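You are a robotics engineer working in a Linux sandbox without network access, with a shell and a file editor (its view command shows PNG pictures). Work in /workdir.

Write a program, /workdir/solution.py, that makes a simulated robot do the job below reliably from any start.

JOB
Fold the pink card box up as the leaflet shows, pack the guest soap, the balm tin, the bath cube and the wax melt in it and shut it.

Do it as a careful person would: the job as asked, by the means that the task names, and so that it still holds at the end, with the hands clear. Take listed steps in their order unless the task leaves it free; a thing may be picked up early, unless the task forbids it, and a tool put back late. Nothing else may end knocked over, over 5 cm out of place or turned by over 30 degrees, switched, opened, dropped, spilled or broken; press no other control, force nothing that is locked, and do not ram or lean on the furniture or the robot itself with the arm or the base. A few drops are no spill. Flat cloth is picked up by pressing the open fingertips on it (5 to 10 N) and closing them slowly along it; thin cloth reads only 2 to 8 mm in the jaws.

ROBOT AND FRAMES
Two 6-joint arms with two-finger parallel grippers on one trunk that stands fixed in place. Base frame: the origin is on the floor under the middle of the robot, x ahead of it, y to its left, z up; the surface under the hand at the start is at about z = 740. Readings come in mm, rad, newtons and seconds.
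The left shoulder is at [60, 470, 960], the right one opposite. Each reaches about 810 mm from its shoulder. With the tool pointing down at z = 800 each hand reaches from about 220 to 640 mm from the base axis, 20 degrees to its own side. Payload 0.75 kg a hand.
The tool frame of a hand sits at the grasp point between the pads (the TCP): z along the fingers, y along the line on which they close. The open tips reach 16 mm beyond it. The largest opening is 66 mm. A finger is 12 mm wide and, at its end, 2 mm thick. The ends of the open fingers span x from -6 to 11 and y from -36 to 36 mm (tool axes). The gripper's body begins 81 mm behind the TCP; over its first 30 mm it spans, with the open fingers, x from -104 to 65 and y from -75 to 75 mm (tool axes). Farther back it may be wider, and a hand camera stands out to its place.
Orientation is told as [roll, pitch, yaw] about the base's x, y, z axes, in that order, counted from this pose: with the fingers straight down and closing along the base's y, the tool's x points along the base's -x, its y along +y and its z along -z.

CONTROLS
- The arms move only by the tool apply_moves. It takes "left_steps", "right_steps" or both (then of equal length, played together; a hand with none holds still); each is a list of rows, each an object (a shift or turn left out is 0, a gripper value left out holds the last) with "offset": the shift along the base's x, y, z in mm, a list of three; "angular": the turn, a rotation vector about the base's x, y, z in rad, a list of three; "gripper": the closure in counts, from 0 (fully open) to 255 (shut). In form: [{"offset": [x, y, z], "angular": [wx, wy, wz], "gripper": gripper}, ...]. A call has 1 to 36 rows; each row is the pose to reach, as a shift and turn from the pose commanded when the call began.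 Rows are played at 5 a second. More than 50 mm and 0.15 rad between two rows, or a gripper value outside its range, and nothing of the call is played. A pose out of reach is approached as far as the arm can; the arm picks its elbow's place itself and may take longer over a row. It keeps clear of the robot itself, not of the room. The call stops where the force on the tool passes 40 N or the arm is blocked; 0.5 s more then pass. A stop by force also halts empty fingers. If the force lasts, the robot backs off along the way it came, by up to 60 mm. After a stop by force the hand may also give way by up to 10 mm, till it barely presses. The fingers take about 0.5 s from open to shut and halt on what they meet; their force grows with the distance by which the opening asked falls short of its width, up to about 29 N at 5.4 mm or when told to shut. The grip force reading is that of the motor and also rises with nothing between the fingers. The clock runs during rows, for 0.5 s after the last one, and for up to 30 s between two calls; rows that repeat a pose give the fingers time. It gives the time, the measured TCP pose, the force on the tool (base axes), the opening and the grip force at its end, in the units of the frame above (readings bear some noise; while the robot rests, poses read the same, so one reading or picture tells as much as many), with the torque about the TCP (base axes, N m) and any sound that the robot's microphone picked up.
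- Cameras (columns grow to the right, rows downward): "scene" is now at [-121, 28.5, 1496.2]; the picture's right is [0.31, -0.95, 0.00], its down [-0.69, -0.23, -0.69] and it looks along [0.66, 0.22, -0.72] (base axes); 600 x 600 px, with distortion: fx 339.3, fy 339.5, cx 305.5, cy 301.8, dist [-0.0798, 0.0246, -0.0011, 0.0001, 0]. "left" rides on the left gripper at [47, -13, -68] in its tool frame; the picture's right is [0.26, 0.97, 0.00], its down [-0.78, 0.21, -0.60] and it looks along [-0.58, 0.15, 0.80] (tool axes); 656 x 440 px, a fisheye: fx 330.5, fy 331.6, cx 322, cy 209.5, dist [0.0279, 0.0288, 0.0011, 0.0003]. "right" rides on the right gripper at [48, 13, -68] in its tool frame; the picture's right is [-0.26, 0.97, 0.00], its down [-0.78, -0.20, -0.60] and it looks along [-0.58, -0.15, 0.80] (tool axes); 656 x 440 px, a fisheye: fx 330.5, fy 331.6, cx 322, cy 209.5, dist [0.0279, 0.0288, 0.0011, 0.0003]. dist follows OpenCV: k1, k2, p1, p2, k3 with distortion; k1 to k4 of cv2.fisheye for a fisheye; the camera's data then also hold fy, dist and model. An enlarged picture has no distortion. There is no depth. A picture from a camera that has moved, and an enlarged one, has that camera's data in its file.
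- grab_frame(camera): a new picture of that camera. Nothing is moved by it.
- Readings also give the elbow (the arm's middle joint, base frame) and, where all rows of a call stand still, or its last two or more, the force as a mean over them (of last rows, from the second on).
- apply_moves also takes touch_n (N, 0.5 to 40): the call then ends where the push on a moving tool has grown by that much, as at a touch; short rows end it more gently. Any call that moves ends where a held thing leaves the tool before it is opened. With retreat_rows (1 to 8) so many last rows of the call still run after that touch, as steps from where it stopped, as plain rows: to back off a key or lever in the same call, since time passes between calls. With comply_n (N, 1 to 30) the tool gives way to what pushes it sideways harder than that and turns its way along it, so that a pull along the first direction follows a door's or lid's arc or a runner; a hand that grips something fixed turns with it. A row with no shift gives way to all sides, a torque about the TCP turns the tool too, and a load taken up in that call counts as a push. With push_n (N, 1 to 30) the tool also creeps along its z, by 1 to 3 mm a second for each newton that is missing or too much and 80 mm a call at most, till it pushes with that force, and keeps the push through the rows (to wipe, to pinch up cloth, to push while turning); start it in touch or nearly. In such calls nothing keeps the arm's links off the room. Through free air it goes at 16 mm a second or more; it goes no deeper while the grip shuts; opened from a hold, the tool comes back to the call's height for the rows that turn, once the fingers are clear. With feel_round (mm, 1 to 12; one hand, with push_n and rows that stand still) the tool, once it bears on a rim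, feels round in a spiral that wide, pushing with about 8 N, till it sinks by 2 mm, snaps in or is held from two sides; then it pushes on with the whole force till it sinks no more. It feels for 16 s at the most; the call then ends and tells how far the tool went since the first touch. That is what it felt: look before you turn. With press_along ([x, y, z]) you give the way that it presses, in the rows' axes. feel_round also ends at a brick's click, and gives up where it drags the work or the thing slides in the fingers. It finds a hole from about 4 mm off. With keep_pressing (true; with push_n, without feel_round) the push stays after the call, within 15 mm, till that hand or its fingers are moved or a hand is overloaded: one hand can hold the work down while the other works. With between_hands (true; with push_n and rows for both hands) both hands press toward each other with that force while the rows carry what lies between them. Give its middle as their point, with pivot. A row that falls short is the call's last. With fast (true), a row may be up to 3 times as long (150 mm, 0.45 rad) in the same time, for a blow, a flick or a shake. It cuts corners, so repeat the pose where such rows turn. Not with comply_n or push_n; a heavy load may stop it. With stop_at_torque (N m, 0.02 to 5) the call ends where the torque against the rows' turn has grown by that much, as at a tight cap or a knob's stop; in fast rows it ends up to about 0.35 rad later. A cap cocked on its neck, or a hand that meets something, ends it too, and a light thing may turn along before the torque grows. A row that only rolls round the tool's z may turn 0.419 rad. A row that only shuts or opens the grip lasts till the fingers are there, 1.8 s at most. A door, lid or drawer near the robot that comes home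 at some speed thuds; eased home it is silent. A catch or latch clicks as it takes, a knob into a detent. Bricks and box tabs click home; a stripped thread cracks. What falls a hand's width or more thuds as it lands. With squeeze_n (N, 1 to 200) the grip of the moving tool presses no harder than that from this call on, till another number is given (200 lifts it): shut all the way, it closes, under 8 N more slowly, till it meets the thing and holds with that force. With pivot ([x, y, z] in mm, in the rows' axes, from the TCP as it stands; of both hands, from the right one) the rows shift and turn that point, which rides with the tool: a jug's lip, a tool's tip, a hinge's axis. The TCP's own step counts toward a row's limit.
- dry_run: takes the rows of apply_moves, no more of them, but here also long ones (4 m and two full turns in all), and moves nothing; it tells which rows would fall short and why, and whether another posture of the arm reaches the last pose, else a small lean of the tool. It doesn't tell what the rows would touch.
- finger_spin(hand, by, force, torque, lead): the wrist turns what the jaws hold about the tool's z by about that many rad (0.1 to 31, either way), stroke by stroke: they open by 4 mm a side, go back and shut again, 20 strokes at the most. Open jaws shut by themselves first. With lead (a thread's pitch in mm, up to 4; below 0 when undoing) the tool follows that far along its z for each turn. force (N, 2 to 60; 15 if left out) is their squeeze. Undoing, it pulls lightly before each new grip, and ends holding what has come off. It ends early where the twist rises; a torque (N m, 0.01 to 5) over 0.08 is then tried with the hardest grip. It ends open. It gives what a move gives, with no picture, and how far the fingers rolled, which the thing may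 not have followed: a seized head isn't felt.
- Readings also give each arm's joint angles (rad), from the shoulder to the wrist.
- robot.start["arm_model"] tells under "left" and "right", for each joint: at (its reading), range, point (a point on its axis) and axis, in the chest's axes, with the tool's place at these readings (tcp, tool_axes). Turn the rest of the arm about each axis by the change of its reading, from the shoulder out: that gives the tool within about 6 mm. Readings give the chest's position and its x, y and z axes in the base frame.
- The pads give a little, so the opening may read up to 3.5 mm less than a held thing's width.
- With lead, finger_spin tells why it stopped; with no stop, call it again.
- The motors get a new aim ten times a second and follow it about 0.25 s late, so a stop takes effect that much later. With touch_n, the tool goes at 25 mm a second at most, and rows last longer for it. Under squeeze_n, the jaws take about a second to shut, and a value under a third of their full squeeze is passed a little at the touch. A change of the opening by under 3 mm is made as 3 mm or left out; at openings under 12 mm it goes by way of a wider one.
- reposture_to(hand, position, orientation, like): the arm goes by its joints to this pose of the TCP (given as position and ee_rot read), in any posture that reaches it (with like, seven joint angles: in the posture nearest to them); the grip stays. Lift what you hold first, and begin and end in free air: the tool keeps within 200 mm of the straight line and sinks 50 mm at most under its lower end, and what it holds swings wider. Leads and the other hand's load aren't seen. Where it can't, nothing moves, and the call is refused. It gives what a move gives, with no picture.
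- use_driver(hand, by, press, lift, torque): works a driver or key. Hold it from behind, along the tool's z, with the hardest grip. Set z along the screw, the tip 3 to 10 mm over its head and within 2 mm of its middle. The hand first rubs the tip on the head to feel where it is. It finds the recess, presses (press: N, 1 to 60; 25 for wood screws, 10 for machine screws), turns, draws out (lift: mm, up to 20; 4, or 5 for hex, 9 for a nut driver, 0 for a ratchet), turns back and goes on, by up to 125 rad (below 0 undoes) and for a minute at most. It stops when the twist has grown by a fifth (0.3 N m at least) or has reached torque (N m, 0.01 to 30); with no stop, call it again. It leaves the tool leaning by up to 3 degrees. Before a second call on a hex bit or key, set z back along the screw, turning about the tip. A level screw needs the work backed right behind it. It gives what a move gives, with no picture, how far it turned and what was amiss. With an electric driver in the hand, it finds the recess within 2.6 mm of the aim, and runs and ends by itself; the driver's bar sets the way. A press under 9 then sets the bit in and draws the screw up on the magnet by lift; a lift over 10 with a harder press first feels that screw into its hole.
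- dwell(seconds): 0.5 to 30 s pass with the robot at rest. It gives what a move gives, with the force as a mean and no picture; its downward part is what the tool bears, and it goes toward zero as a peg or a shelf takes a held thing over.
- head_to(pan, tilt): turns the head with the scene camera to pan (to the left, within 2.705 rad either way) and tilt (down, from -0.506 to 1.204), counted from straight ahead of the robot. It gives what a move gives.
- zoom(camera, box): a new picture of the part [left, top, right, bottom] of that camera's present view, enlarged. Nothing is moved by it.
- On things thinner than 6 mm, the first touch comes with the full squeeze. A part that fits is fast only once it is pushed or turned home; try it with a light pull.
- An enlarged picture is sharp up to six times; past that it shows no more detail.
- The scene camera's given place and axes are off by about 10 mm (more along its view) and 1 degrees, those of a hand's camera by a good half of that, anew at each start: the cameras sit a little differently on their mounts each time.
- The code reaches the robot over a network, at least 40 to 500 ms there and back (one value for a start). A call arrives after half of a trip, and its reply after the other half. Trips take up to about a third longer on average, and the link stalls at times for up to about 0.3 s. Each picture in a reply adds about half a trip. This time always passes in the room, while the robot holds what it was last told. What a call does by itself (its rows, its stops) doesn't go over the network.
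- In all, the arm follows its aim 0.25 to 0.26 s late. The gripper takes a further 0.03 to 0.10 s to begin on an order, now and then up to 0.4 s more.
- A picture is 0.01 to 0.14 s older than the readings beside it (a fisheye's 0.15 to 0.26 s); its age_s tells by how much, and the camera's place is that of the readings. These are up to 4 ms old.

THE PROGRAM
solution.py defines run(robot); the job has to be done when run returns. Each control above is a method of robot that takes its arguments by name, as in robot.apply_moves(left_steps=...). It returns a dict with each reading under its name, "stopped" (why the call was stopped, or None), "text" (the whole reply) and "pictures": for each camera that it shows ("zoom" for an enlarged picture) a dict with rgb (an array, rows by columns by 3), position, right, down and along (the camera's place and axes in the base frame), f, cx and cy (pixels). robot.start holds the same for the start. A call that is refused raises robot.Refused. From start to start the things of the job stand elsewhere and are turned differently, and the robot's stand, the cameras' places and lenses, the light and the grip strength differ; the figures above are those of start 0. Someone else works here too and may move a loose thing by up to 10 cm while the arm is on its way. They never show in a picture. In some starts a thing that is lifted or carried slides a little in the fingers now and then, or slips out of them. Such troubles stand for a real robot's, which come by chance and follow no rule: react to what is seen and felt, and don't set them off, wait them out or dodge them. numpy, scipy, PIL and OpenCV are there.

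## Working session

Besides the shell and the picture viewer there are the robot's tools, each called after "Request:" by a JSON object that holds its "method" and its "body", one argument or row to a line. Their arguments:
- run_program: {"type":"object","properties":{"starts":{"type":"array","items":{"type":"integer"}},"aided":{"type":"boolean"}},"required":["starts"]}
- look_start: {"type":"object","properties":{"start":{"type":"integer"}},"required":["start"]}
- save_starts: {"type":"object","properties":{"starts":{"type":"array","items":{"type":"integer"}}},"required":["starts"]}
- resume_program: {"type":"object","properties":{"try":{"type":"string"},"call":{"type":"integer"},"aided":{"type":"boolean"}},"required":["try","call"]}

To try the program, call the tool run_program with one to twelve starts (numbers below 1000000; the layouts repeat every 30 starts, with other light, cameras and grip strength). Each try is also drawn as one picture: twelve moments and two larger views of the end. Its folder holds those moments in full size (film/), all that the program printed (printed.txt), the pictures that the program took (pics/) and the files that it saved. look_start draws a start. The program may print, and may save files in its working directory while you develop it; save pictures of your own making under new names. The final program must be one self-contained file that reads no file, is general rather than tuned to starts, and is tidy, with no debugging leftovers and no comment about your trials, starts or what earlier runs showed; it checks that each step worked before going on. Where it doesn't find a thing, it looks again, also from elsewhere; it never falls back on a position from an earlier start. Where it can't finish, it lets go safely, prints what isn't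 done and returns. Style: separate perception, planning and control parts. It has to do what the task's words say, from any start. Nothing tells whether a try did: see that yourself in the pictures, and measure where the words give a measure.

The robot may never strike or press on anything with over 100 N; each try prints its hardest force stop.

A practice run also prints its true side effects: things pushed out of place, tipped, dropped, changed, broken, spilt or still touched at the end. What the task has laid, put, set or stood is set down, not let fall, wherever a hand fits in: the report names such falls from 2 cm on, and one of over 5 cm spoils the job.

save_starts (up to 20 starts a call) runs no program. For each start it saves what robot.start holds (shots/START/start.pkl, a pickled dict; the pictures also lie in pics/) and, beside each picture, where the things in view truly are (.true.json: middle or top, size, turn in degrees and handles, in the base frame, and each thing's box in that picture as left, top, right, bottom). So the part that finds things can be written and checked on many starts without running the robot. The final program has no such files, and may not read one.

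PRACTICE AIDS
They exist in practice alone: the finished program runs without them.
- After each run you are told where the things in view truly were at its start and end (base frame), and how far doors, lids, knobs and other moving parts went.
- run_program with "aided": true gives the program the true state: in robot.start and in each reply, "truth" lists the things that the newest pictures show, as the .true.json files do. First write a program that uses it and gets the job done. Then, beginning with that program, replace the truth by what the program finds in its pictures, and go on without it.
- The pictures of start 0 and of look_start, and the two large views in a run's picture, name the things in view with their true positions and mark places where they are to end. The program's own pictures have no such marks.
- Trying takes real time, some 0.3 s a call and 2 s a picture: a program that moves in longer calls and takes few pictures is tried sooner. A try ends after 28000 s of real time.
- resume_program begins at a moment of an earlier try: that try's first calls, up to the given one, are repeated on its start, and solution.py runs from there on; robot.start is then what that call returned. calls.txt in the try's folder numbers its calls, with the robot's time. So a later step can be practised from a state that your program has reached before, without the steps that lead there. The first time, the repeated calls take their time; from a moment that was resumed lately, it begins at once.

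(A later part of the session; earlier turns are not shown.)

```bash
cd /workdir; wc -l *.py | tail -40; grep -n "def " job.py plan.py
```

```text
   109 build.py
    59 calib.py
    33 calib2.py
    18 calib3.py
    20 cam.py
    91 carton.py
    26 clear.py
   151 core.py
   135 core_old.py
    91 dev.py
     7 ed.py
     9 ends.py
    26 ex1.py
    19 ex2.py
    30 exp.py
    18 exs.py
    53 fake.py
  2362 final.py
    17 fr.py
    13 fr2.py
    60 geo.py
    16 hinge.py
   341 job.py
    92 lib.py
    34 lk.py
    15 mont.py
   348 plan.py
     8 sheet.py
  2649 solution.py
    23 tin.py
    23 tin2.py
    85 tracker.py
    13 tt.py
   256 vision.py
    23 xp.py
  7273 total
job.py:7:    def __init__(s,robot):
job.py:10:    def look(s,expected=None):
job.py:15:    def inspect(s,hand,expected):
job.py:19:    def travel(s,**goals):
job.py:28:    def park(s,*hands):
job.py:31:    def hold_floor(s,hand,places,force,avoid=(),headroom=70,slip=10):
job.py:39:    def work(s,hand,path,loads,step):
job.py:43:    def make_sure_of_grip(s,hand,thickness=5):
job.py:50:    def pinch(s,hand,ready,shut=None,thickness=5):
job.py:55:    def let_go(s,hand):
job.py:58:    def carry(s,goal,step,force=None,**poses):
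job.py:63:    def seesaw(s):
job.py:70:    def take_edge(s,hand,fork,lowering):
job.py:76:    def get_clear(s):
job.py:86:    def achieve(s,what,step,measure,wanted,least,tries=3):
job.py:96:    def start_afresh(s):
job.py:101:    def bend(s,names,step,wanted,least,tries=3):
job.py:103:    def off_station(s):
job.py:107:    def bring_to(s,goal,mover):
job.py:110:    def at_station(s,step):
job.py:114:    def survey(s):
job.py:123:    def place_blank(s):
job.py:127:    def slide_blank(s,goal):
job.py:134:    def raise_lid(s):
job.py:143:    def lift_front(s):
job.py:147:    def turn_side(s,hand,fork):
job.py:150:    def raise_sides(s):
job.py:163:    def hold_for_sides(s):
job.py:165:    def press_side(s,name):
job.py:170:    def swing_ear(s,hand,name,last):
job.py:174:    def fold_front_ear(s,name):
job.py:176:    def hold_for_front(s):
job.py:178:    def crease_front(s):
job.py:189:    def look_at_front(s,front_wall):
job.py:193:    def stand_front(s):
job.py:199:    def clicks(s): return s.motion.heard.count('click')
job.py:200:    def roll_front(s):
job.py:216:    def take_front(s,goal):
job.py:220:    def press_wall_home(s,pose):
job.py:231:    def lock_front(s):
job.py:237:    def close_front(s):
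job.py:240:    def move_box(s,goal):
job.py:244:    def fold_back_ear(s,name):
job.py:249:    def hold_for_back(s):
job.py:251:    def raise_back(s,with_flap):
job.py:257:    def fold_wing(s,name,whole):
job.py:264:    def lid_readiness(s):
job.py:268:    def packed(s):
job.py:271:    def transfer(s,name):
job.py:283:    def find_treats(s):
job.py:289:    def pack(s):
job.py:297:    def shut(s):
job.py:316:    def steps(s):
job.py:335:def run(robot):
job.py:341:def spy(s): pass
plan.py:7:def finger_shape(heights,count):
plan.py:13:def finger_points(pose,finger,shape=FINE_FINGER): return (shape+[0,pose[2]/2,0])*[1,finger,1]@pose[1].T+pose[0]
plan.py:14:def hand_points(pose,without_tips=0):
plan.py:17:def off_plate(points):
plan.py:20:def berth(position,R,opening):
plan.py:24:def leaning(lean,azimuth,yaw):
plan.py:28:def fingertip_at(point,R,opening=0,finger=0): return point-R@[PAD_MIDDLE,finger*opening/2,TIP],R,opening
plan.py:29:def touching(point,R):
plan.py:33:def carried(pose,old,new):
plan.py:37:def gap(carton,name,points,beyond=0):
plan.py:42:def pushing(carton,name,place,R,opening=0,finger=0,off=0):
plan.py:47:def pinching(carton,name,place,pointing,flip):
plan.py:51:def from_front(carton,slope,lean,flip):
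plan.py:54:def viewing(target,yaw,dip,bank):
plan.py:58:def gripping(foot,height,yaw,lean,flip,opening):
plan.py:67:    def __init__(s,name,along,start,lean,flip):
plan.py:69:    def bent(s,carton,angle):
plan.py:72:    def axes(s,carton):
plan.py:76:    def edge(s,carton): return carton.at(s.name,on_panel(s.name,s.WIDTHS[s.name],s.along))
plan.py:77:    def pose(s,carton,opening=0,across=0):
plan.py:80:    def measure_depth(s,carton,pose):
plan.py:83:    def arc(s,carton,first,last,step=12): return [s.pose(s.bent(carton,angle)) for angle in sweep(first,last,step)]
plan.py:84:    def approach(s,carton):
plan.py:93:def scoop_stroke(carton,slant):
plan.py:100:    def pose(rise):
plan.py:107:def side_stroke(carton,name,lean,swing,roll):
plan.py:110:    def pose(angle,off=0): return pushing(carton.bent({name:angle}),name,[PANELS[name][2][0]*np.interp(angle,[50,100],[144,136.5]),25,0],R,off=off)
plan.py:113:def ear_stroke(carton,name,last,out,pointing,flip):
plan.py:126:def stand_stroke(carton,lean,flip):
plan.py:129:    def pose(angle):
plan.py:134:def roll_stroke(carton,lean,flip):
plan.py:144:    def pose(state,off=0):
plan.py:153:def rocking(carton,grip):
plan.py:158:def pull_stroke(carton,with_flap,slack,lean,flip):
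plan.py:168:def wing_stroke(carton,name,whole,lean,flip):
plan.py:174:    def pose(state):
plan.py:185:def swing_stroke(carton,lean,roll):
plan.py:190:    def pose(state,off=0):
plan.py:196:def tuck_stroke(carton,lean,flip):
plan.py:203:    def folding(state): return pushing(carton.bent_to(BACK,state),'flap',on_panel('flap',np.interp(state[2],[66,100],[32,30])),from_front(carton,52,lean,flip),38,-flip)
plan.py:204:    def pressing(state): return pushing(carton.bent_to(BACK[:2],state),'lid',on_panel('lid',120),from_front(carton,state[2],lean,flip),38,flip)
plan.py:211:def front_station(room):
plan.py:215:def back_station(room):
plan.py:220:    def __init__(s,arms): s.arms=arms; s.obstacles=np.zeros((0,3)); s.latest={}; s.refused=Counter()
plan.py:221:    def margin(s,hand,poses,tree,floor,weight):
plan.py:232:    def best(s,hand,options,poses_for,cost,avoid=(),weight=0):
plan.py:244:    def shun_latest(s): s.refused.update(s.latest.items())
plan.py:245:    def route(s,hand,end,carton,other_pose):
plan.py:261:    def tour(s,hand,blank):
plan.py:270:    def overlook(s,place,carton):
plan.py:272:        def pose(yaw,dip): return viewing(place+40*UP,yaw,dip,0)
plan.py:274:    def press(s,hand,spots,weight,avoid=(),headroom=70,then=lambda pose:[]):
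plan.py:277:        def pose(i,lean,swing,roll): return touching(spots[i]+HALF_CARD*UP,leaning(lean,outward+swing,outward+swing+roll))
plan.py:280:    def slide(s,blank,goal,edge):
plan.py:284:        def pose(hand,places,stops):
plan.py:291:    def fork(s,hand,carton,name,alongs,starts,last,later=()):
plan.py:293:        def poses(*option):
plan.py:297:    def stroke(s,hand,make,options,cost,entry=lambda pose:[],way_out=0):
plan.py:299:        def poses(*option):
plan.py:303:    def scoop(s,carton):
plan.py:305:    def side(s,carton,name):
plan.py:307:    def ear(s,hand,carton,name,last):
plan.py:309:        def make(out,lean,swing,flip): return ear_stroke(carton,name,last,out,tan(lean)*spin(swing)@away-UP,flip)
plan.py:312:    def stand(s,carton):
plan.py:314:    def roll(s,carton):
plan.py:316:    def wall_grip(s,carton,goal):
plan.py:318:        def pose(lean,flip): return pinching(carton,'front wall',[0,103.5,3.5],carton.axes@[tan(lean),0,-1],flip)
plan.py:320:    def pull(s,carton,with_flap):
plan.py:323:    def wing(s,carton,name,whole):
plan.py:326:    def swing(s,carton):
plan.py:327:        def cost(lean,roll): return 0.17*abs(lean)-3*min(12,carton.distance(hand_points(swing_stroke(carton,lean,roll)[0][0],30)).min())
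plan.py:329:    def tuck(s,carton):
plan.py:331:        def holding(*way): return touching(carton.at('base',[0,78,53]),from_front(carton,42,*way))
plan.py:335:    def transfer(s,carton,name,treats):
plan.py:340:        def poses(turned,facing,lean,flip):
plan.py:343:        def cost(turned,facing,lean,flip):
```

```bash
cd /workdir; cat job.py
```

```text
from vision import *
from plan import *
from core import Motion
'## Control: moves on the carton'
class Hands:
    """Moves that most steps of the job are made of."""
    def __init__(s,robot):
        s.motion=Motion(robot); s.move=s.motion.move; s.arms=s.motion.arms; s.plan=Planner(s.arms); s.eyes=Eyes(robot,s.arms)
        s.carton=Carton((420,-60),0); s.holding={}; s.weight=0
    def look(s,expected=None):
        """Finds the carton anew; the creases that are named have just been moved to about these angles."""
        expected=expected or {}; spans={name:sorted((angle,s.carton.angles[name])) for name,angle in expected.items()}
        s.carton=s.eyes.track(s.carton.bent(expected),{name:(low-15,high+20) for name,(low,high) in spans.items()})
        return s.carton
    def inspect(s,hand,expected):
        """Looks at the crease that is named first, again with the hand out of the way if that hides it."""
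        s.look(expected)
        if s.eyes.tracker.doubt[next(iter(expected))]>6: s.park(hand); s.look(expected)
    def travel(s,**goals):
        """Through free air, over the top of the carton, to these poses."""
        for hand in goals: s.holding.pop(hand,None)
        lifts={hand:s.plan.route(hand,goal,s.carton,goals.get(OTHER[hand]) or s.arms[OTHER[hand]].goal()) for hand,goal in goals.items()}
        rising={hand:[shifted(s.arms[hand].goal(),lifts[hand][0]*UP)] for hand in goals if lifts[hand][0]}
        sinking={hand:[goal] for hand,goal in goals.items() if lifts[hand][1]}
        if rising: s.move(**rising,step=45)
        s.motion.go(**{hand:shifted(goal,lifts[hand][1]*UP) for hand,goal in goals.items()})
        if sinking: s.move(**sinking)
    def park(s,*hands):
        away=[hand for hand in hands if np.linalg.norm(s.arms[hand].goal()[0]-PARKED[hand][0])>40]
        if away: s.travel(**{hand:(*PARKED[hand],s.arms[hand].opening) for hand in away})
    def hold_floor(s,hand,places,force,avoid=(),headroom=70,slip=10):
        """The fingertips keep the base down till the hand is moved again."""
        if s.holding.get(hand)==places: return
        before=s.carton; spots=before.at('base',[(*place,0) for place in places])
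        pose=s.plan.press(hand,spots,force,[before.raised_parts(),*avoid],headroom)
        s.travel(**{hand:shifted(pose,25*UP)}); s.move(**{hand:[pose,pose]},force={hand:[0*UP,-force*UP]},step=12)
        s.holding[hand]=places; s.weight=force
        if not s.look().is_near(before,slip,5): raise Setback('the carton has moved')
    def work(s,hand,path,loads,step):
        """A stroke whose sideways push is taken up by the hand that holds the base."""
        holder=OTHER[hand]; reactions=[-s.weight*UP-load*[0.6,0.6,0] for load in loads]
        s.move(**{hand:path,holder:[s.arms[holder].goal()]},force={hand:loads,holder:reactions},step=step)
    def make_sure_of_grip(s,hand,thickness=5):
        """Jaws halt at their first touch, so they are shut again till only card is between them."""
        arm=s.arms[hand]; pose=arm.goal()
        for _ in range(3):
            if arm.width>thickness: s.move(**{hand:[opened(pose,arm.width+3),pose]},wait=1)
        log('    grip',hand,arm.width,'lag %.1f'%arm.lag())
        if not 1<arm.width<thickness+4: raise Setback('the jaws missed the card')
    def pinch(s,hand,ready,shut=None,thickness=5):
        """The jaws come to the ready pose along their fingers, and shut there or on the way to another pose."""
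        closing=[between(ready,shut,t) for t in shares(5)] if shut else [opened(ready,0)]
        s.travel(**{hand:backed(ready,45)}); s.move(**{hand:[ready,ready,*closing]},step=15,wait=2)
        s.make_sure_of_grip(hand,thickness)
    def let_go(s,hand):
        pose=opened(s.arms[hand].goal(),s.arms[hand].width+20); s.holding.pop(hand,None)
        s.move(**{hand:[pose,pose,backed(pose,45)]},step=20,squeeze_n=200)
    def carry(s,goal,step,force=None,**poses):
        """The carton goes along with the hands."""
        stops=[s.carton.toward(goal,t) for t in shares(4)]
        s.move(**{hand:[carried(pose,s.carton,stop) for stop in stops] for hand,pose in poses.items()},step=step,force=force,wait=1)
        s.carton=stops[-1]
    def seesaw(s):
        """The right hand presses the raised lid down, which lifts the rest; gives its poses on the way back."""
        carton=s.carton; spot=on_panel('lid',122); low=s.plan.press('right',[carton.bent({'lid':0,'back wall':0}).at('lid',spot)],5)
        high=touching(carton.at('lid',spot)+HALF_CARD*UP,low[1])
        s.travel(right=shifted(high,15*UP)); s.move(right=[high,low],step=8,wait=1)
        if s.look({'base':9,'lid':11,'back wall':-2}).angles['base']<4: raise Setback('the blank did not rise')
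        return [between(low,shifted(high,10*UP),t) for t in shares(8)]
    def take_edge(s,hand,fork,lowering):
        """The jaws close on the lifted edge while the other hand lowers the blank."""
        path=fork.approach(s.carton); s.carton=s.carton.tilted(0); shut=fork.pose(fork.bent(s.carton,fork.start))
        s.travel(**{hand:path[0]}); s.move(**{hand:path[1:]},step=12)
        s.move(**{hand:[between(path[-1],shut,t) for t in shares(len(lowering))],OTHER[hand]:lowering},wait=1)
        s.make_sure_of_grip(hand)
    def get_clear(s):
        """Both hands let go of the card, back off and leave the view free."""
        for hand in HANDS:
            for action in (s.park,) if hand in s.holding else (s.let_go,s.park):
                with suppress(Setback): action(hand)
'## The job, step by step'
class Unfinished(Exception):
    """A step could not be done."""
class Job(Hands):
    station,leeway,shapes=None,55,()
    def achieve(s,what,step,measure,wanted,least,tries=3):
        """Repeats a step till the measure is as wanted; the job cannot go on with less than the least."""
        for _ in range(tries):
            if measure()>=wanted: return
            try: step(); s.leeway=55
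            except Setback as setback:
                log('  !! SETBACK',setback)
                if isinstance(setback,OutOfReach): s.plan.shun_latest()
                s.start_afresh(); s.leeway=20
        if measure()<least: raise Unfinished(what)
    def start_afresh(s):
        s.get_clear()
        try:
            if s.eyes.room: s.carton=s.eyes.track(s.carton.tilted(0),{name:(-60,100) for name in PANELS if name not in s.eyes.fixed},s.shapes)
        except Setback: raise Unfinished('finding the carton again') from None
    def bend(s,names,step,wanted,least,tries=3):
        s.achieve('folding the '+' and '.join(names),partial(s.at_station,step),lambda:sum(s.carton.angles_of(names)),wanted,least,tries)
    def off_station(s):
        """A shift toward the robot counts more, since the hands have the least room there."""
        goal=s.station[0]; shift=s.carton.place-goal.place
        return np.linalg.norm(shift)+0.6*max(0,-shift[0]-4)+3*abs(wrap(s.carton.yaw-goal.yaw))
    def bring_to(s,goal,mover):
        s.station=goal,mover
        s.achieve('moving the carton into reach',partial(mover,goal),lambda:-s.off_station(),-15,-35,tries=6)
    def at_station(s,step):
        """A carton that has been pushed away is brought back first, with less leeway after a setback."""
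        if s.off_station()>s.leeway: s.bring_to(*s.station)
        step()
    def survey(s):
        """Finds the blank and the room, and learns the errors of the arms and cameras from the blank's outline."""
        s.park(*HANDS); s.carton,rough_room=s.eyes.first_look(); s.plan.obstacles=rough_room.obstacles; sightings=[]
        for hand in HANDS:
            seen=[]
            for pose in s.plan.tour(hand,s.carton):
                if len(seen)<6: s.travel(**{hand:pose}); seen+=s.eyes.sight(hand,s.carton)
            s.park(hand); sightings+=seen
        s.carton=s.eyes.settle(sightings,s.carton); s.plan.obstacles=s.eyes.room.obstacles
    def place_blank(s):
        station=front_station(s.eyes.room)
        if station.place[0]<PLATE_X+130: raise Unfinished('finding a free place on the table that both hands reach')
        s.bring_to(station,s.slide_blank)
    def slide_blank(s,goal):
        """Two fingertips drag the blank, as far apart as it still lies flat."""
        blank=s.carton; goal,poses=s.plan.slide(blank,goal,s.eyes.room.edge)
        s.travel(**{hand:shifted(pose,25*UP) for hand,pose in poses.items()})
        s.move(**{hand:[pose,pose] for hand,pose in poses.items()},force=dict.fromkeys(HANDS,[0*UP,-13*UP]),step=12)
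        s.carry(goal,10,{hand:6.5*unit(carried(pose,blank,goal)[0]-pose[0])-13*UP for hand,pose in poses.items()},**poses)
        s.move(**{hand:[shifted(s.arms[hand].goal(),40*UP)] for hand in HANDS}); s.look()
    def raise_lid(s):
        """A lid that stands off the table is the handle by which the rest of the blank is lifted."""
        if 'right' in s.holding: s.park('right')
        s.hold_floor('left',[(-10,-112),(-10,-100),(-10,-92)],20)
        rest=s.carton.angles['lid']; (beside,touch,*lift),loads=s.plan.scoop(s.carton); inward=s.carton.axes[:,1]
        s.travel(right=shifted(beside,20*UP)); s.move(right=[beside],force={'right':loads[0]},step=8)
        s.move(right=[touch],force={'right':loads[1]},step=4); s.move(right=lift,force={'right':loads[2:]},step=45,wait=2)
        s.move(right=lift[-2:3:-1],force={'right':loads[2]},step=25); s.move(right=[shifted(lift[4],-30*inward)])
        s.look({'lid':min(rest+13,24),'back wall':s.carton.angles['back wall']})
    def lift_front(s):
        if s.carton.angles['lid']<24: s.raise_lid()
        s.park('left')
        return s.seesaw()
    def turn_side(s,hand,fork):
        s.move(**{hand:fork.arc(s.carton,fork.start,108)},step=15,wait=1); s.move(**{hand:fork.arc(s.carton,108,56)},step=20)
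        s.look({fork.name:56,'lid':20,'base':0}); s.carton=s.carton.tilted(0)
    def raise_sides(s):
        """The left hand folds the far side and lifts the blank by it, so that the right gets under the near one."""
        raised=s.carton.bent({'far side':56}).tilted(22)
        if s.carton.angles['far side']<35:
            lowering=s.lift_front(); far=s.plan.fork('left',s.carton,'far side',[60],(45,52,58),108,[raised])
            s.take_edge('left',far,lowering); s.park('right'); s.turn_side('left',far)
        else:
            far=s.plan.fork('left',s.carton,'far side',[60],[56],56,[raised]); s.pinch('left',far.pose(s.carton,40))
        level=s.carton.bent({'far side':56})
        s.move(left=[far.pose(level.tilted(22*t)) for t in shares(3)],step=20,wait=1)
        s.carton=level.tilted(s.look({'base':22,'lid':20}).angles['base']); near=s.plan.fork('right',s.carton,'near side',(25,45),(45,52,58),108)
        s.take_edge('right',near,[far.pose(level.tilted(22-22*t)) for t in shares(8)])
        s.let_go('left'); s.park('left'); s.turn_side('right',near); s.let_go('right'); s.look({'near side':53})
    def hold_for_sides(s):
        s.hold_floor('right',[(0,-55),(0,-45)],21,[s.carton.at('base',box_points((-150,150),(0,100),(100,200)))])
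    def press_side(s,name):
        s.hold_for_sides(); path,loads=s.plan.side(s.carton,name)
        s.travel(left=path[0]); s.work('left',path[1:],loads,12); s.motion.insist('left',path[-1],loads[-1],28)
        back=path[-2:len(path)//3:-1]; s.work('left',back+[shifted(back[-1],45*UP)],[0*UP],20)
        s.inspect('left',{name:90,**{ear:-38 for ear in PANELS if PANELS[ear][0]==name}})
    def swing_ear(s,hand,name,last):
        path,loads=s.plan.ear(hand,s.carton,name,last); s.pinch(hand,opened(path[0],30))
        s.move(**{hand:path[1:-5]},force={hand:loads[1:-5]},step=15,stop_at_torque=0.9); s.move(**{hand:path[-5:]},step=15)
        s.let_go(hand); s.inspect(hand,{name:0.52*last})
    def fold_front_ear(s,name):
        s.hold_for_sides(); s.swing_ear('left',name,150)
    def hold_for_front(s):
        s.hold_floor('right',[(0,-45),(0,-56)],25,[s.carton.at('base',box_points((-100,100),(-25,100),(95,300)))],slip=20)
    def crease_front(s):
        """Breaks the creases of the front, the wall top's most of all, so that the tabs sink into their slots."""
        states=through(FRONT_CREASING,12); flat=sum(s.carton.angles_of(FRONT))<30
        if not flat: s.park(*HANDS)
        lowering=s.lift_front() if flat else [s.arms['right'].goal()]*8
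        fork=s.plan.fork('left',s.carton,'inner wall',[0],[52],100,[s.carton.tilted(0).bent_to(FRONT,key) for key in FRONT_CREASING[1:-1]])
        s.take_edge('left',fork,lowering); s.carton=s.carton.bent_to(FRONT,states[0]).bent({'lid':18,'back wall':0})
        s.hold_for_front(); fork.measure_depth(s.carton,s.arms['left'].goal())
        loads=[s.carton.axes@[0,-back,-down] for *_,back,down in states]
        s.move(left=[fork.pose(s.carton.bent_to(FRONT,state)) for state in states],force={'left':loads},step=15,wait=1)
        s.let_go('left'); s.look_at_front(20)
    def look_at_front(s,front_wall):
        """The inner wall is seen nearly edge-on, but its crease has not been broken yet."""
        straight={'inner wall':6}; s.carton=s.carton.bent(straight)
        s.carton=s.look({'front wall':front_wall,'wall top':48}).bent(straight)
    def stand_front(s):
        """A front that lies too flat for the fingertips to get under it is creased again first."""
        if s.carton.angles['front wall']<12: s.crease_front()
        s.hold_for_front(); path,loads=s.plan.stand(s.carton)
        s.travel(left=backed(path[0],35)); s.work('left',path+path[-1:],loads+loads[-1:],12); spy(s)
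        back=path[len(path)//3]; s.work('left',[back,backed(back,35)],[0*UP],20); s.look_at_front(46)
    def clicks(s): return s.motion.heard.count('click')
    def roll_front(s):
        """Rolls the inner wall over the ears and closes the jaws on the double wall; gives that grip's pose."""
        s.hold_for_front(); (ready,*path),loads=s.plan.roll(s.carton); arm=s.arms['left']; holder=[s.arms['right'].goal()]
        s.travel(left=ready)
        for stage,weight in enumerate([18]*7+[14,10]):
            part=slice(2*stage,2*stage+2)
            s.motion.persist(left=path[part],right=holder,force={'left':loads[part],'right':-weight*UP},step=12)
            if stage==4:
                s.look(dict(zip(FRONT,(90,62,max(s.carton.angles['inner wall'],33)))))
                if sum(s.carton.angles_of(FRONT))<162: raise Setback('the finger slipped off the inner wall')
        for _ in range(4):
            s.motion.persist(left=[opened(path[-1],arm.width+3),opened(path[-1],0)],force={'left':loads[-1]},wait=2)
            if arm.width<10.5: break
        log('    width',arm.width); spy(s)
        if not 6.5<arm.width<15: raise Setback('the inner wall did not roll in')
        return shifted(path[-1],1.5*s.carton.axes[:,1],0)
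    def take_front(s,goal):
        """The left hand takes the double wall, in a way that lets it carry the box to the goal."""
        pose=s.plan.wall_grip(s.carton,goal); s.pinch('left',opened(pose,40),thickness=11)
        return pose
    def press_wall_home(s,pose):
        """Till the tabs click: a light grip lets the inner wall slide down, a firm one that rocks draws it down."""
        move=s.motion.persist; leaning_out,leaning_in=rocking(s.carton,pose)
        for _ in range(4):
            if s.clicks(): break
            move(left=[pose],force={'left':-8*UP},wait=1,squeeze_n=9); move(left=[shifted(pose,-3*UP)],force={'left':-20*UP},wait=3)
            log('    width',s.arms['left'].width,s.motion.heard); spy(s)
            if s.clicks(): break
            move(left=[opened(pose,14),opened(leaning_out,14),opened(leaning_out,14),leaning_out],wait=3,squeeze_n=200)
            move(left=[between(leaning_out,leaning_in,0.5),leaning_in],force={'left':-10*UP},wait=2); spy(s)
        s.move(left=[opened(pose,40),opened(pose,40),shifted(pose,60*UP,40)],squeeze_n=200)
    def lock_front(s):
        rolled=sum(s.carton.angles_of(FRONT))>235
        if rolled: s.park('right')
        s.press_wall_home(s.take_front(s.carton) if rolled else s.roll_front())
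        s.carton=s.carton.bent_to(CORNERS,[90]*4)
        if sum(s.look(LOCKED).angles_of(FRONT))>235: s.carton=s.carton.bent(LOCKED)
    def close_front(s):
        s.motion.heard=''; s.achieve('locking the front wall',partial(s.at_station,s.lock_front),s.clicks,1,1,tries=6)
        s.carton=s.carton.bent(LOCKED).bent_to(CORNERS,[90]*4); s.eyes.fixed|={*FRONT,*CORNERS}
    def move_box(s,goal):
        """The left hand takes the box by its front wall and sets it at the goal."""
        s.park('right'); s.take_front(goal)
        s.carry(goal,20,left=s.arms['left'].goal()); s.let_go('left'); s.look()
    def fold_back_ear(s,name):
        """The other hand keeps the back wall down."""
        hand,aside=('left',1) if 'near' in name else ('right',-1); s.park(*HANDS)
        swept=[hand_points(pose) for pose in s.plan.ear(hand,s.carton,name,162)[0]]
        s.hold_floor(OTHER[hand],[(aside*across,-122) for across in (20,35,50)],22,swept,headroom=0); s.swing_ear(hand,name,162)
    def hold_for_back(s):
        s.hold_floor('left',[(0,-45),(0,-35)],20,[s.carton.bent_to(BACK,(75,17)).surface(['lid'])])
    def raise_back(s,with_flap):
        s.hold_for_back(); (ready,shut,*path),loads=s.plan.pull(s.carton,with_flap)
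        s.travel(right=shifted(ready,-45*s.carton.frame('flap')[0][:,1])); s.move(right=[ready],step=15)
        s.move(right=[between(ready,shut,t) for t in shares(6)],wait=1); s.make_sure_of_grip('right')
        s.move(right=path,force={'right':loads},step=25); s.let_go('right')
        s.look(dict(zip(BACK,(28,22,55 if with_flap else s.carton.angles['flap']))))
    def fold_wing(s,name,whole):
        if s.carton.angles[name]<35 and sum(s.carton.angles_of(BACK[:2]))<35: s.raise_back(False)
        s.hold_for_back(); (ready,shut,*path),loads=s.plan.wing(s.carton,name,whole); s.pinch('right',ready,shut)
        peak=np.linalg.norm(loads,axis=1).argmax()+1
        for part in (slice(peak),slice(peak,None)): s.move(right=path[part],force={'right':loads[part]},step=15,wait=2)
        s.let_go('right')
        s.inspect('right',{name:88,'back wall':3,'lid':6} if whole else {name:56,'lid':s.carton.angles['lid']})
    def lid_readiness(s):
        """The lid has to stand off the table and the flap has to stay folded, else no finger can tuck it in."""
        back,lid,flap=s.carton.angles_of(BACK)
        return min(back+lid+5,flap-5)
    def packed(s):
        """The treats that lie on the floor of the box."""
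        return [name for name,(foot,_) in s.eyes.treats.items() if (np.abs(s.carton.local('base',foot)[:2])<(80,62)).all()]
    def transfer(s,name):
        arm=s.arms['left']; treats=s.eyes.treats; pick,put=s.plan.transfer(s.carton,name,treats)
        s.travel(left=shifted(pick,45*UP)); foot=treats[name][0]
        if not s.eyes.spot_treats([name],foot,40,least=0.6) or np.linalg.norm(treats[name][0]-foot)>8: raise Setback(f'the {name} has moved')
        pick=shifted(pick,treats[name][0]-foot)
        s.move(left=[shifted(pick,30*UP),pick],step=14); s.move(left=[opened(pick,0)],wait=4,squeeze_n=16); log('    held',name,arm.width)
        if arm.width<14: raise Setback(f'the jaws missed the {name}')
        put=opened(put,arm.width+11)
        s.move(left=[shifted(pick,75*UP,0)],step=35); s.motion.go(left=shifted(put,75*UP,0))
        s.move(left=[shifted(put,12*UP,0)],step=25); s.move(left=[shifted(put,-UP,0)],step=5); log('    put',arm.width,arm.lag())
        s.move(left=[put,put,put,shifted(put,70*UP)],squeeze_n=200)
        treats[name]=s.carton.at('base',[*SLOTS[name],HALF_CARD]),s.carton.yaw
    def find_treats(s):
        """With the scene camera, and with the left hand's for those that are hidden from it."""
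        s.park(*HANDS); s.eyes.find_treats(s.look())
        for share in (0,1,0.5):
            missing=[name for name in TREATS if name not in s.eyes.treats]; place=s.carton.centre+share*(s.eyes.room.tray-s.carton.centre)
            if missing: s.travel(left=s.plan.overlook(place,s.carton)); s.eyes.spot_treats(missing,place,150)
    def pack(s):
        """Treats that have come to lie in another one's slot are set right first."""
        s.find_treats(); inside=s.packed(); outside=[name for name in s.eyes.treats if name not in inside]
        for name in inside:
            place=s.carton.local('base',s.eyes.treats[name][0])[:2]
            if any(np.linalg.norm(place-SLOTS[other])<50 for other in outside): s.transfer(name)
        for name in outside: s.transfer(name)
        s.find_treats()
    def shut(s):
        """The right hand swings the lid over and then backs the box, while the left hand tucks the flap in."""
        s.eyes.fixed|=set(PANELS)-set(BACK); s.shapes=[SHUT,*SPRUNG_OPEN]
        carton=s.carton; ahead=carton.axes[:,1]; holding,way=s.plan.tuck(carton); (first,*path),loads=s.plan.swing(carton)
        s.travel(left=shifted(holding,25*UP),right=backed(first,115)); s.move(left=[holding],right=[backed(first,50)],step=15)
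        s.move(left=[holding],right=[first],force={'left':-18*UP},step=20)
        s.move(left=[holding],right=path,force={'left':[-18*UP-(load@ahead)*ahead for load in loads],'right':loads},step=15)
        carton=s.look({'back wall':88,'lid':65,'flap':55}); (touch,*tuck),(weight,*loads)=tuck_stroke(carton,*way); out=shifted(holding,50*ahead+8*UP)
        s.move(left=[out,shifted(out,15*ahead+75*UP),shifted(touch,25*UP)],right=path[-1:],force={'right':ahead-5*UP},step=25)
        s.move(left=[touch],force={'left':weight},step=9)
        behind=pushing(carton.bent({'back wall':88}),'back wall',on_panel('back wall',38),path[-1][1])
        s.move(right=[shifted(path[-1],10*UP-10*ahead),shifted(behind,45*UP-25*ahead),shifted(behind,-15*ahead),behind],step=20)
        folded=np.argmin(loads@ahead)+1; backing=np.outer(np.maximum(4,-(loads@ahead)),ahead)
        s.move(left=tuck[:folded],right=[behind],force={'left':loads[:folded],'right':backing[:folded]},step=2,wait=2); spy(s)
        log('    lag %.1f'%s.arms['left'].lag())
        if s.arms['left'].lag()>8.5: raise Setback('the finger slipped off the flap')
        s.move(left=tuck[folded:],right=[behind],force={'left':loads[folded:],'right':backing[folded:]},step=4,wait=2); spy(s)
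        s.move(right=[shifted(behind,20*UP-30*ahead)],step=15); s.move(left=[shifted(tuck[-1],60*UP)],step=15)
        s.carton=carton.bent(SHUT); s.park(*HANDS); s.carton=s.eyes.track(s.carton,dict.fromkeys(BACK[:2],(15,110)),s.shapes)
    def steps(s):
        yield lambda:s.achieve('finding the blank',s.survey,lambda:bool(s.eyes.room),True,True)
        yield s.place_blank
        yield lambda:s.bend(['lid'],s.raise_lid,20,16,tries=7)
        yield lambda:s.bend(['near side'],s.raise_sides,40,30,tries=4)
        for end in ('near','far'): yield lambda:s.bend([end+' side'],partial(s.press_side,end+' side'),82,78)
        for end in ('near','far'): yield lambda:s.bend([end+' front ear'],partial(s.fold_front_ear,end+' front ear'),66,55)
        yield lambda:s.bend(FRONT,s.crease_front,45,35,tries=4)
        yield lambda:s.bend(FRONT[:1],s.stand_front,36,25)
        yield s.close_front
        yield lambda:s.bring_to(back_station(s.eyes.room),s.move_box)
        for end in ('near','far'): yield lambda:s.bend([end+' back ear'],partial(s.fold_back_ear,end+' back ear'),77,70)
        yield lambda:s.park('right')
        yield lambda:s.bend(BACK[:2],partial(s.raise_back,False),40,35)
        yield lambda:s.bend(['far wing'],partial(s.fold_wing,'far wing',False),42,35)
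        for end in ('near','far'): yield lambda:s.bend([end+' wing'],partial(s.fold_wing,end+' wing',True),83,78)
        yield lambda:s.achieve('folding the flap',partial(s.at_station,partial(s.raise_back,True)),s.lid_readiness,40,32)
        yield lambda:s.achieve('packing the treats',partial(s.at_station,s.pack),lambda:len(s.packed()),4,4,tries=7)
        yield lambda:s.bend(BACK[:2],s.shut,173,170)
def run(robot):
    job=Job(robot)
    try:
        for step in job.steps(): step()
    except (Unfinished,Setback,robot.Refused) as trouble:
        job.get_clear(); print(f'Not done: {trouble}, and all that comes after it.')
def spy(s): pass
```

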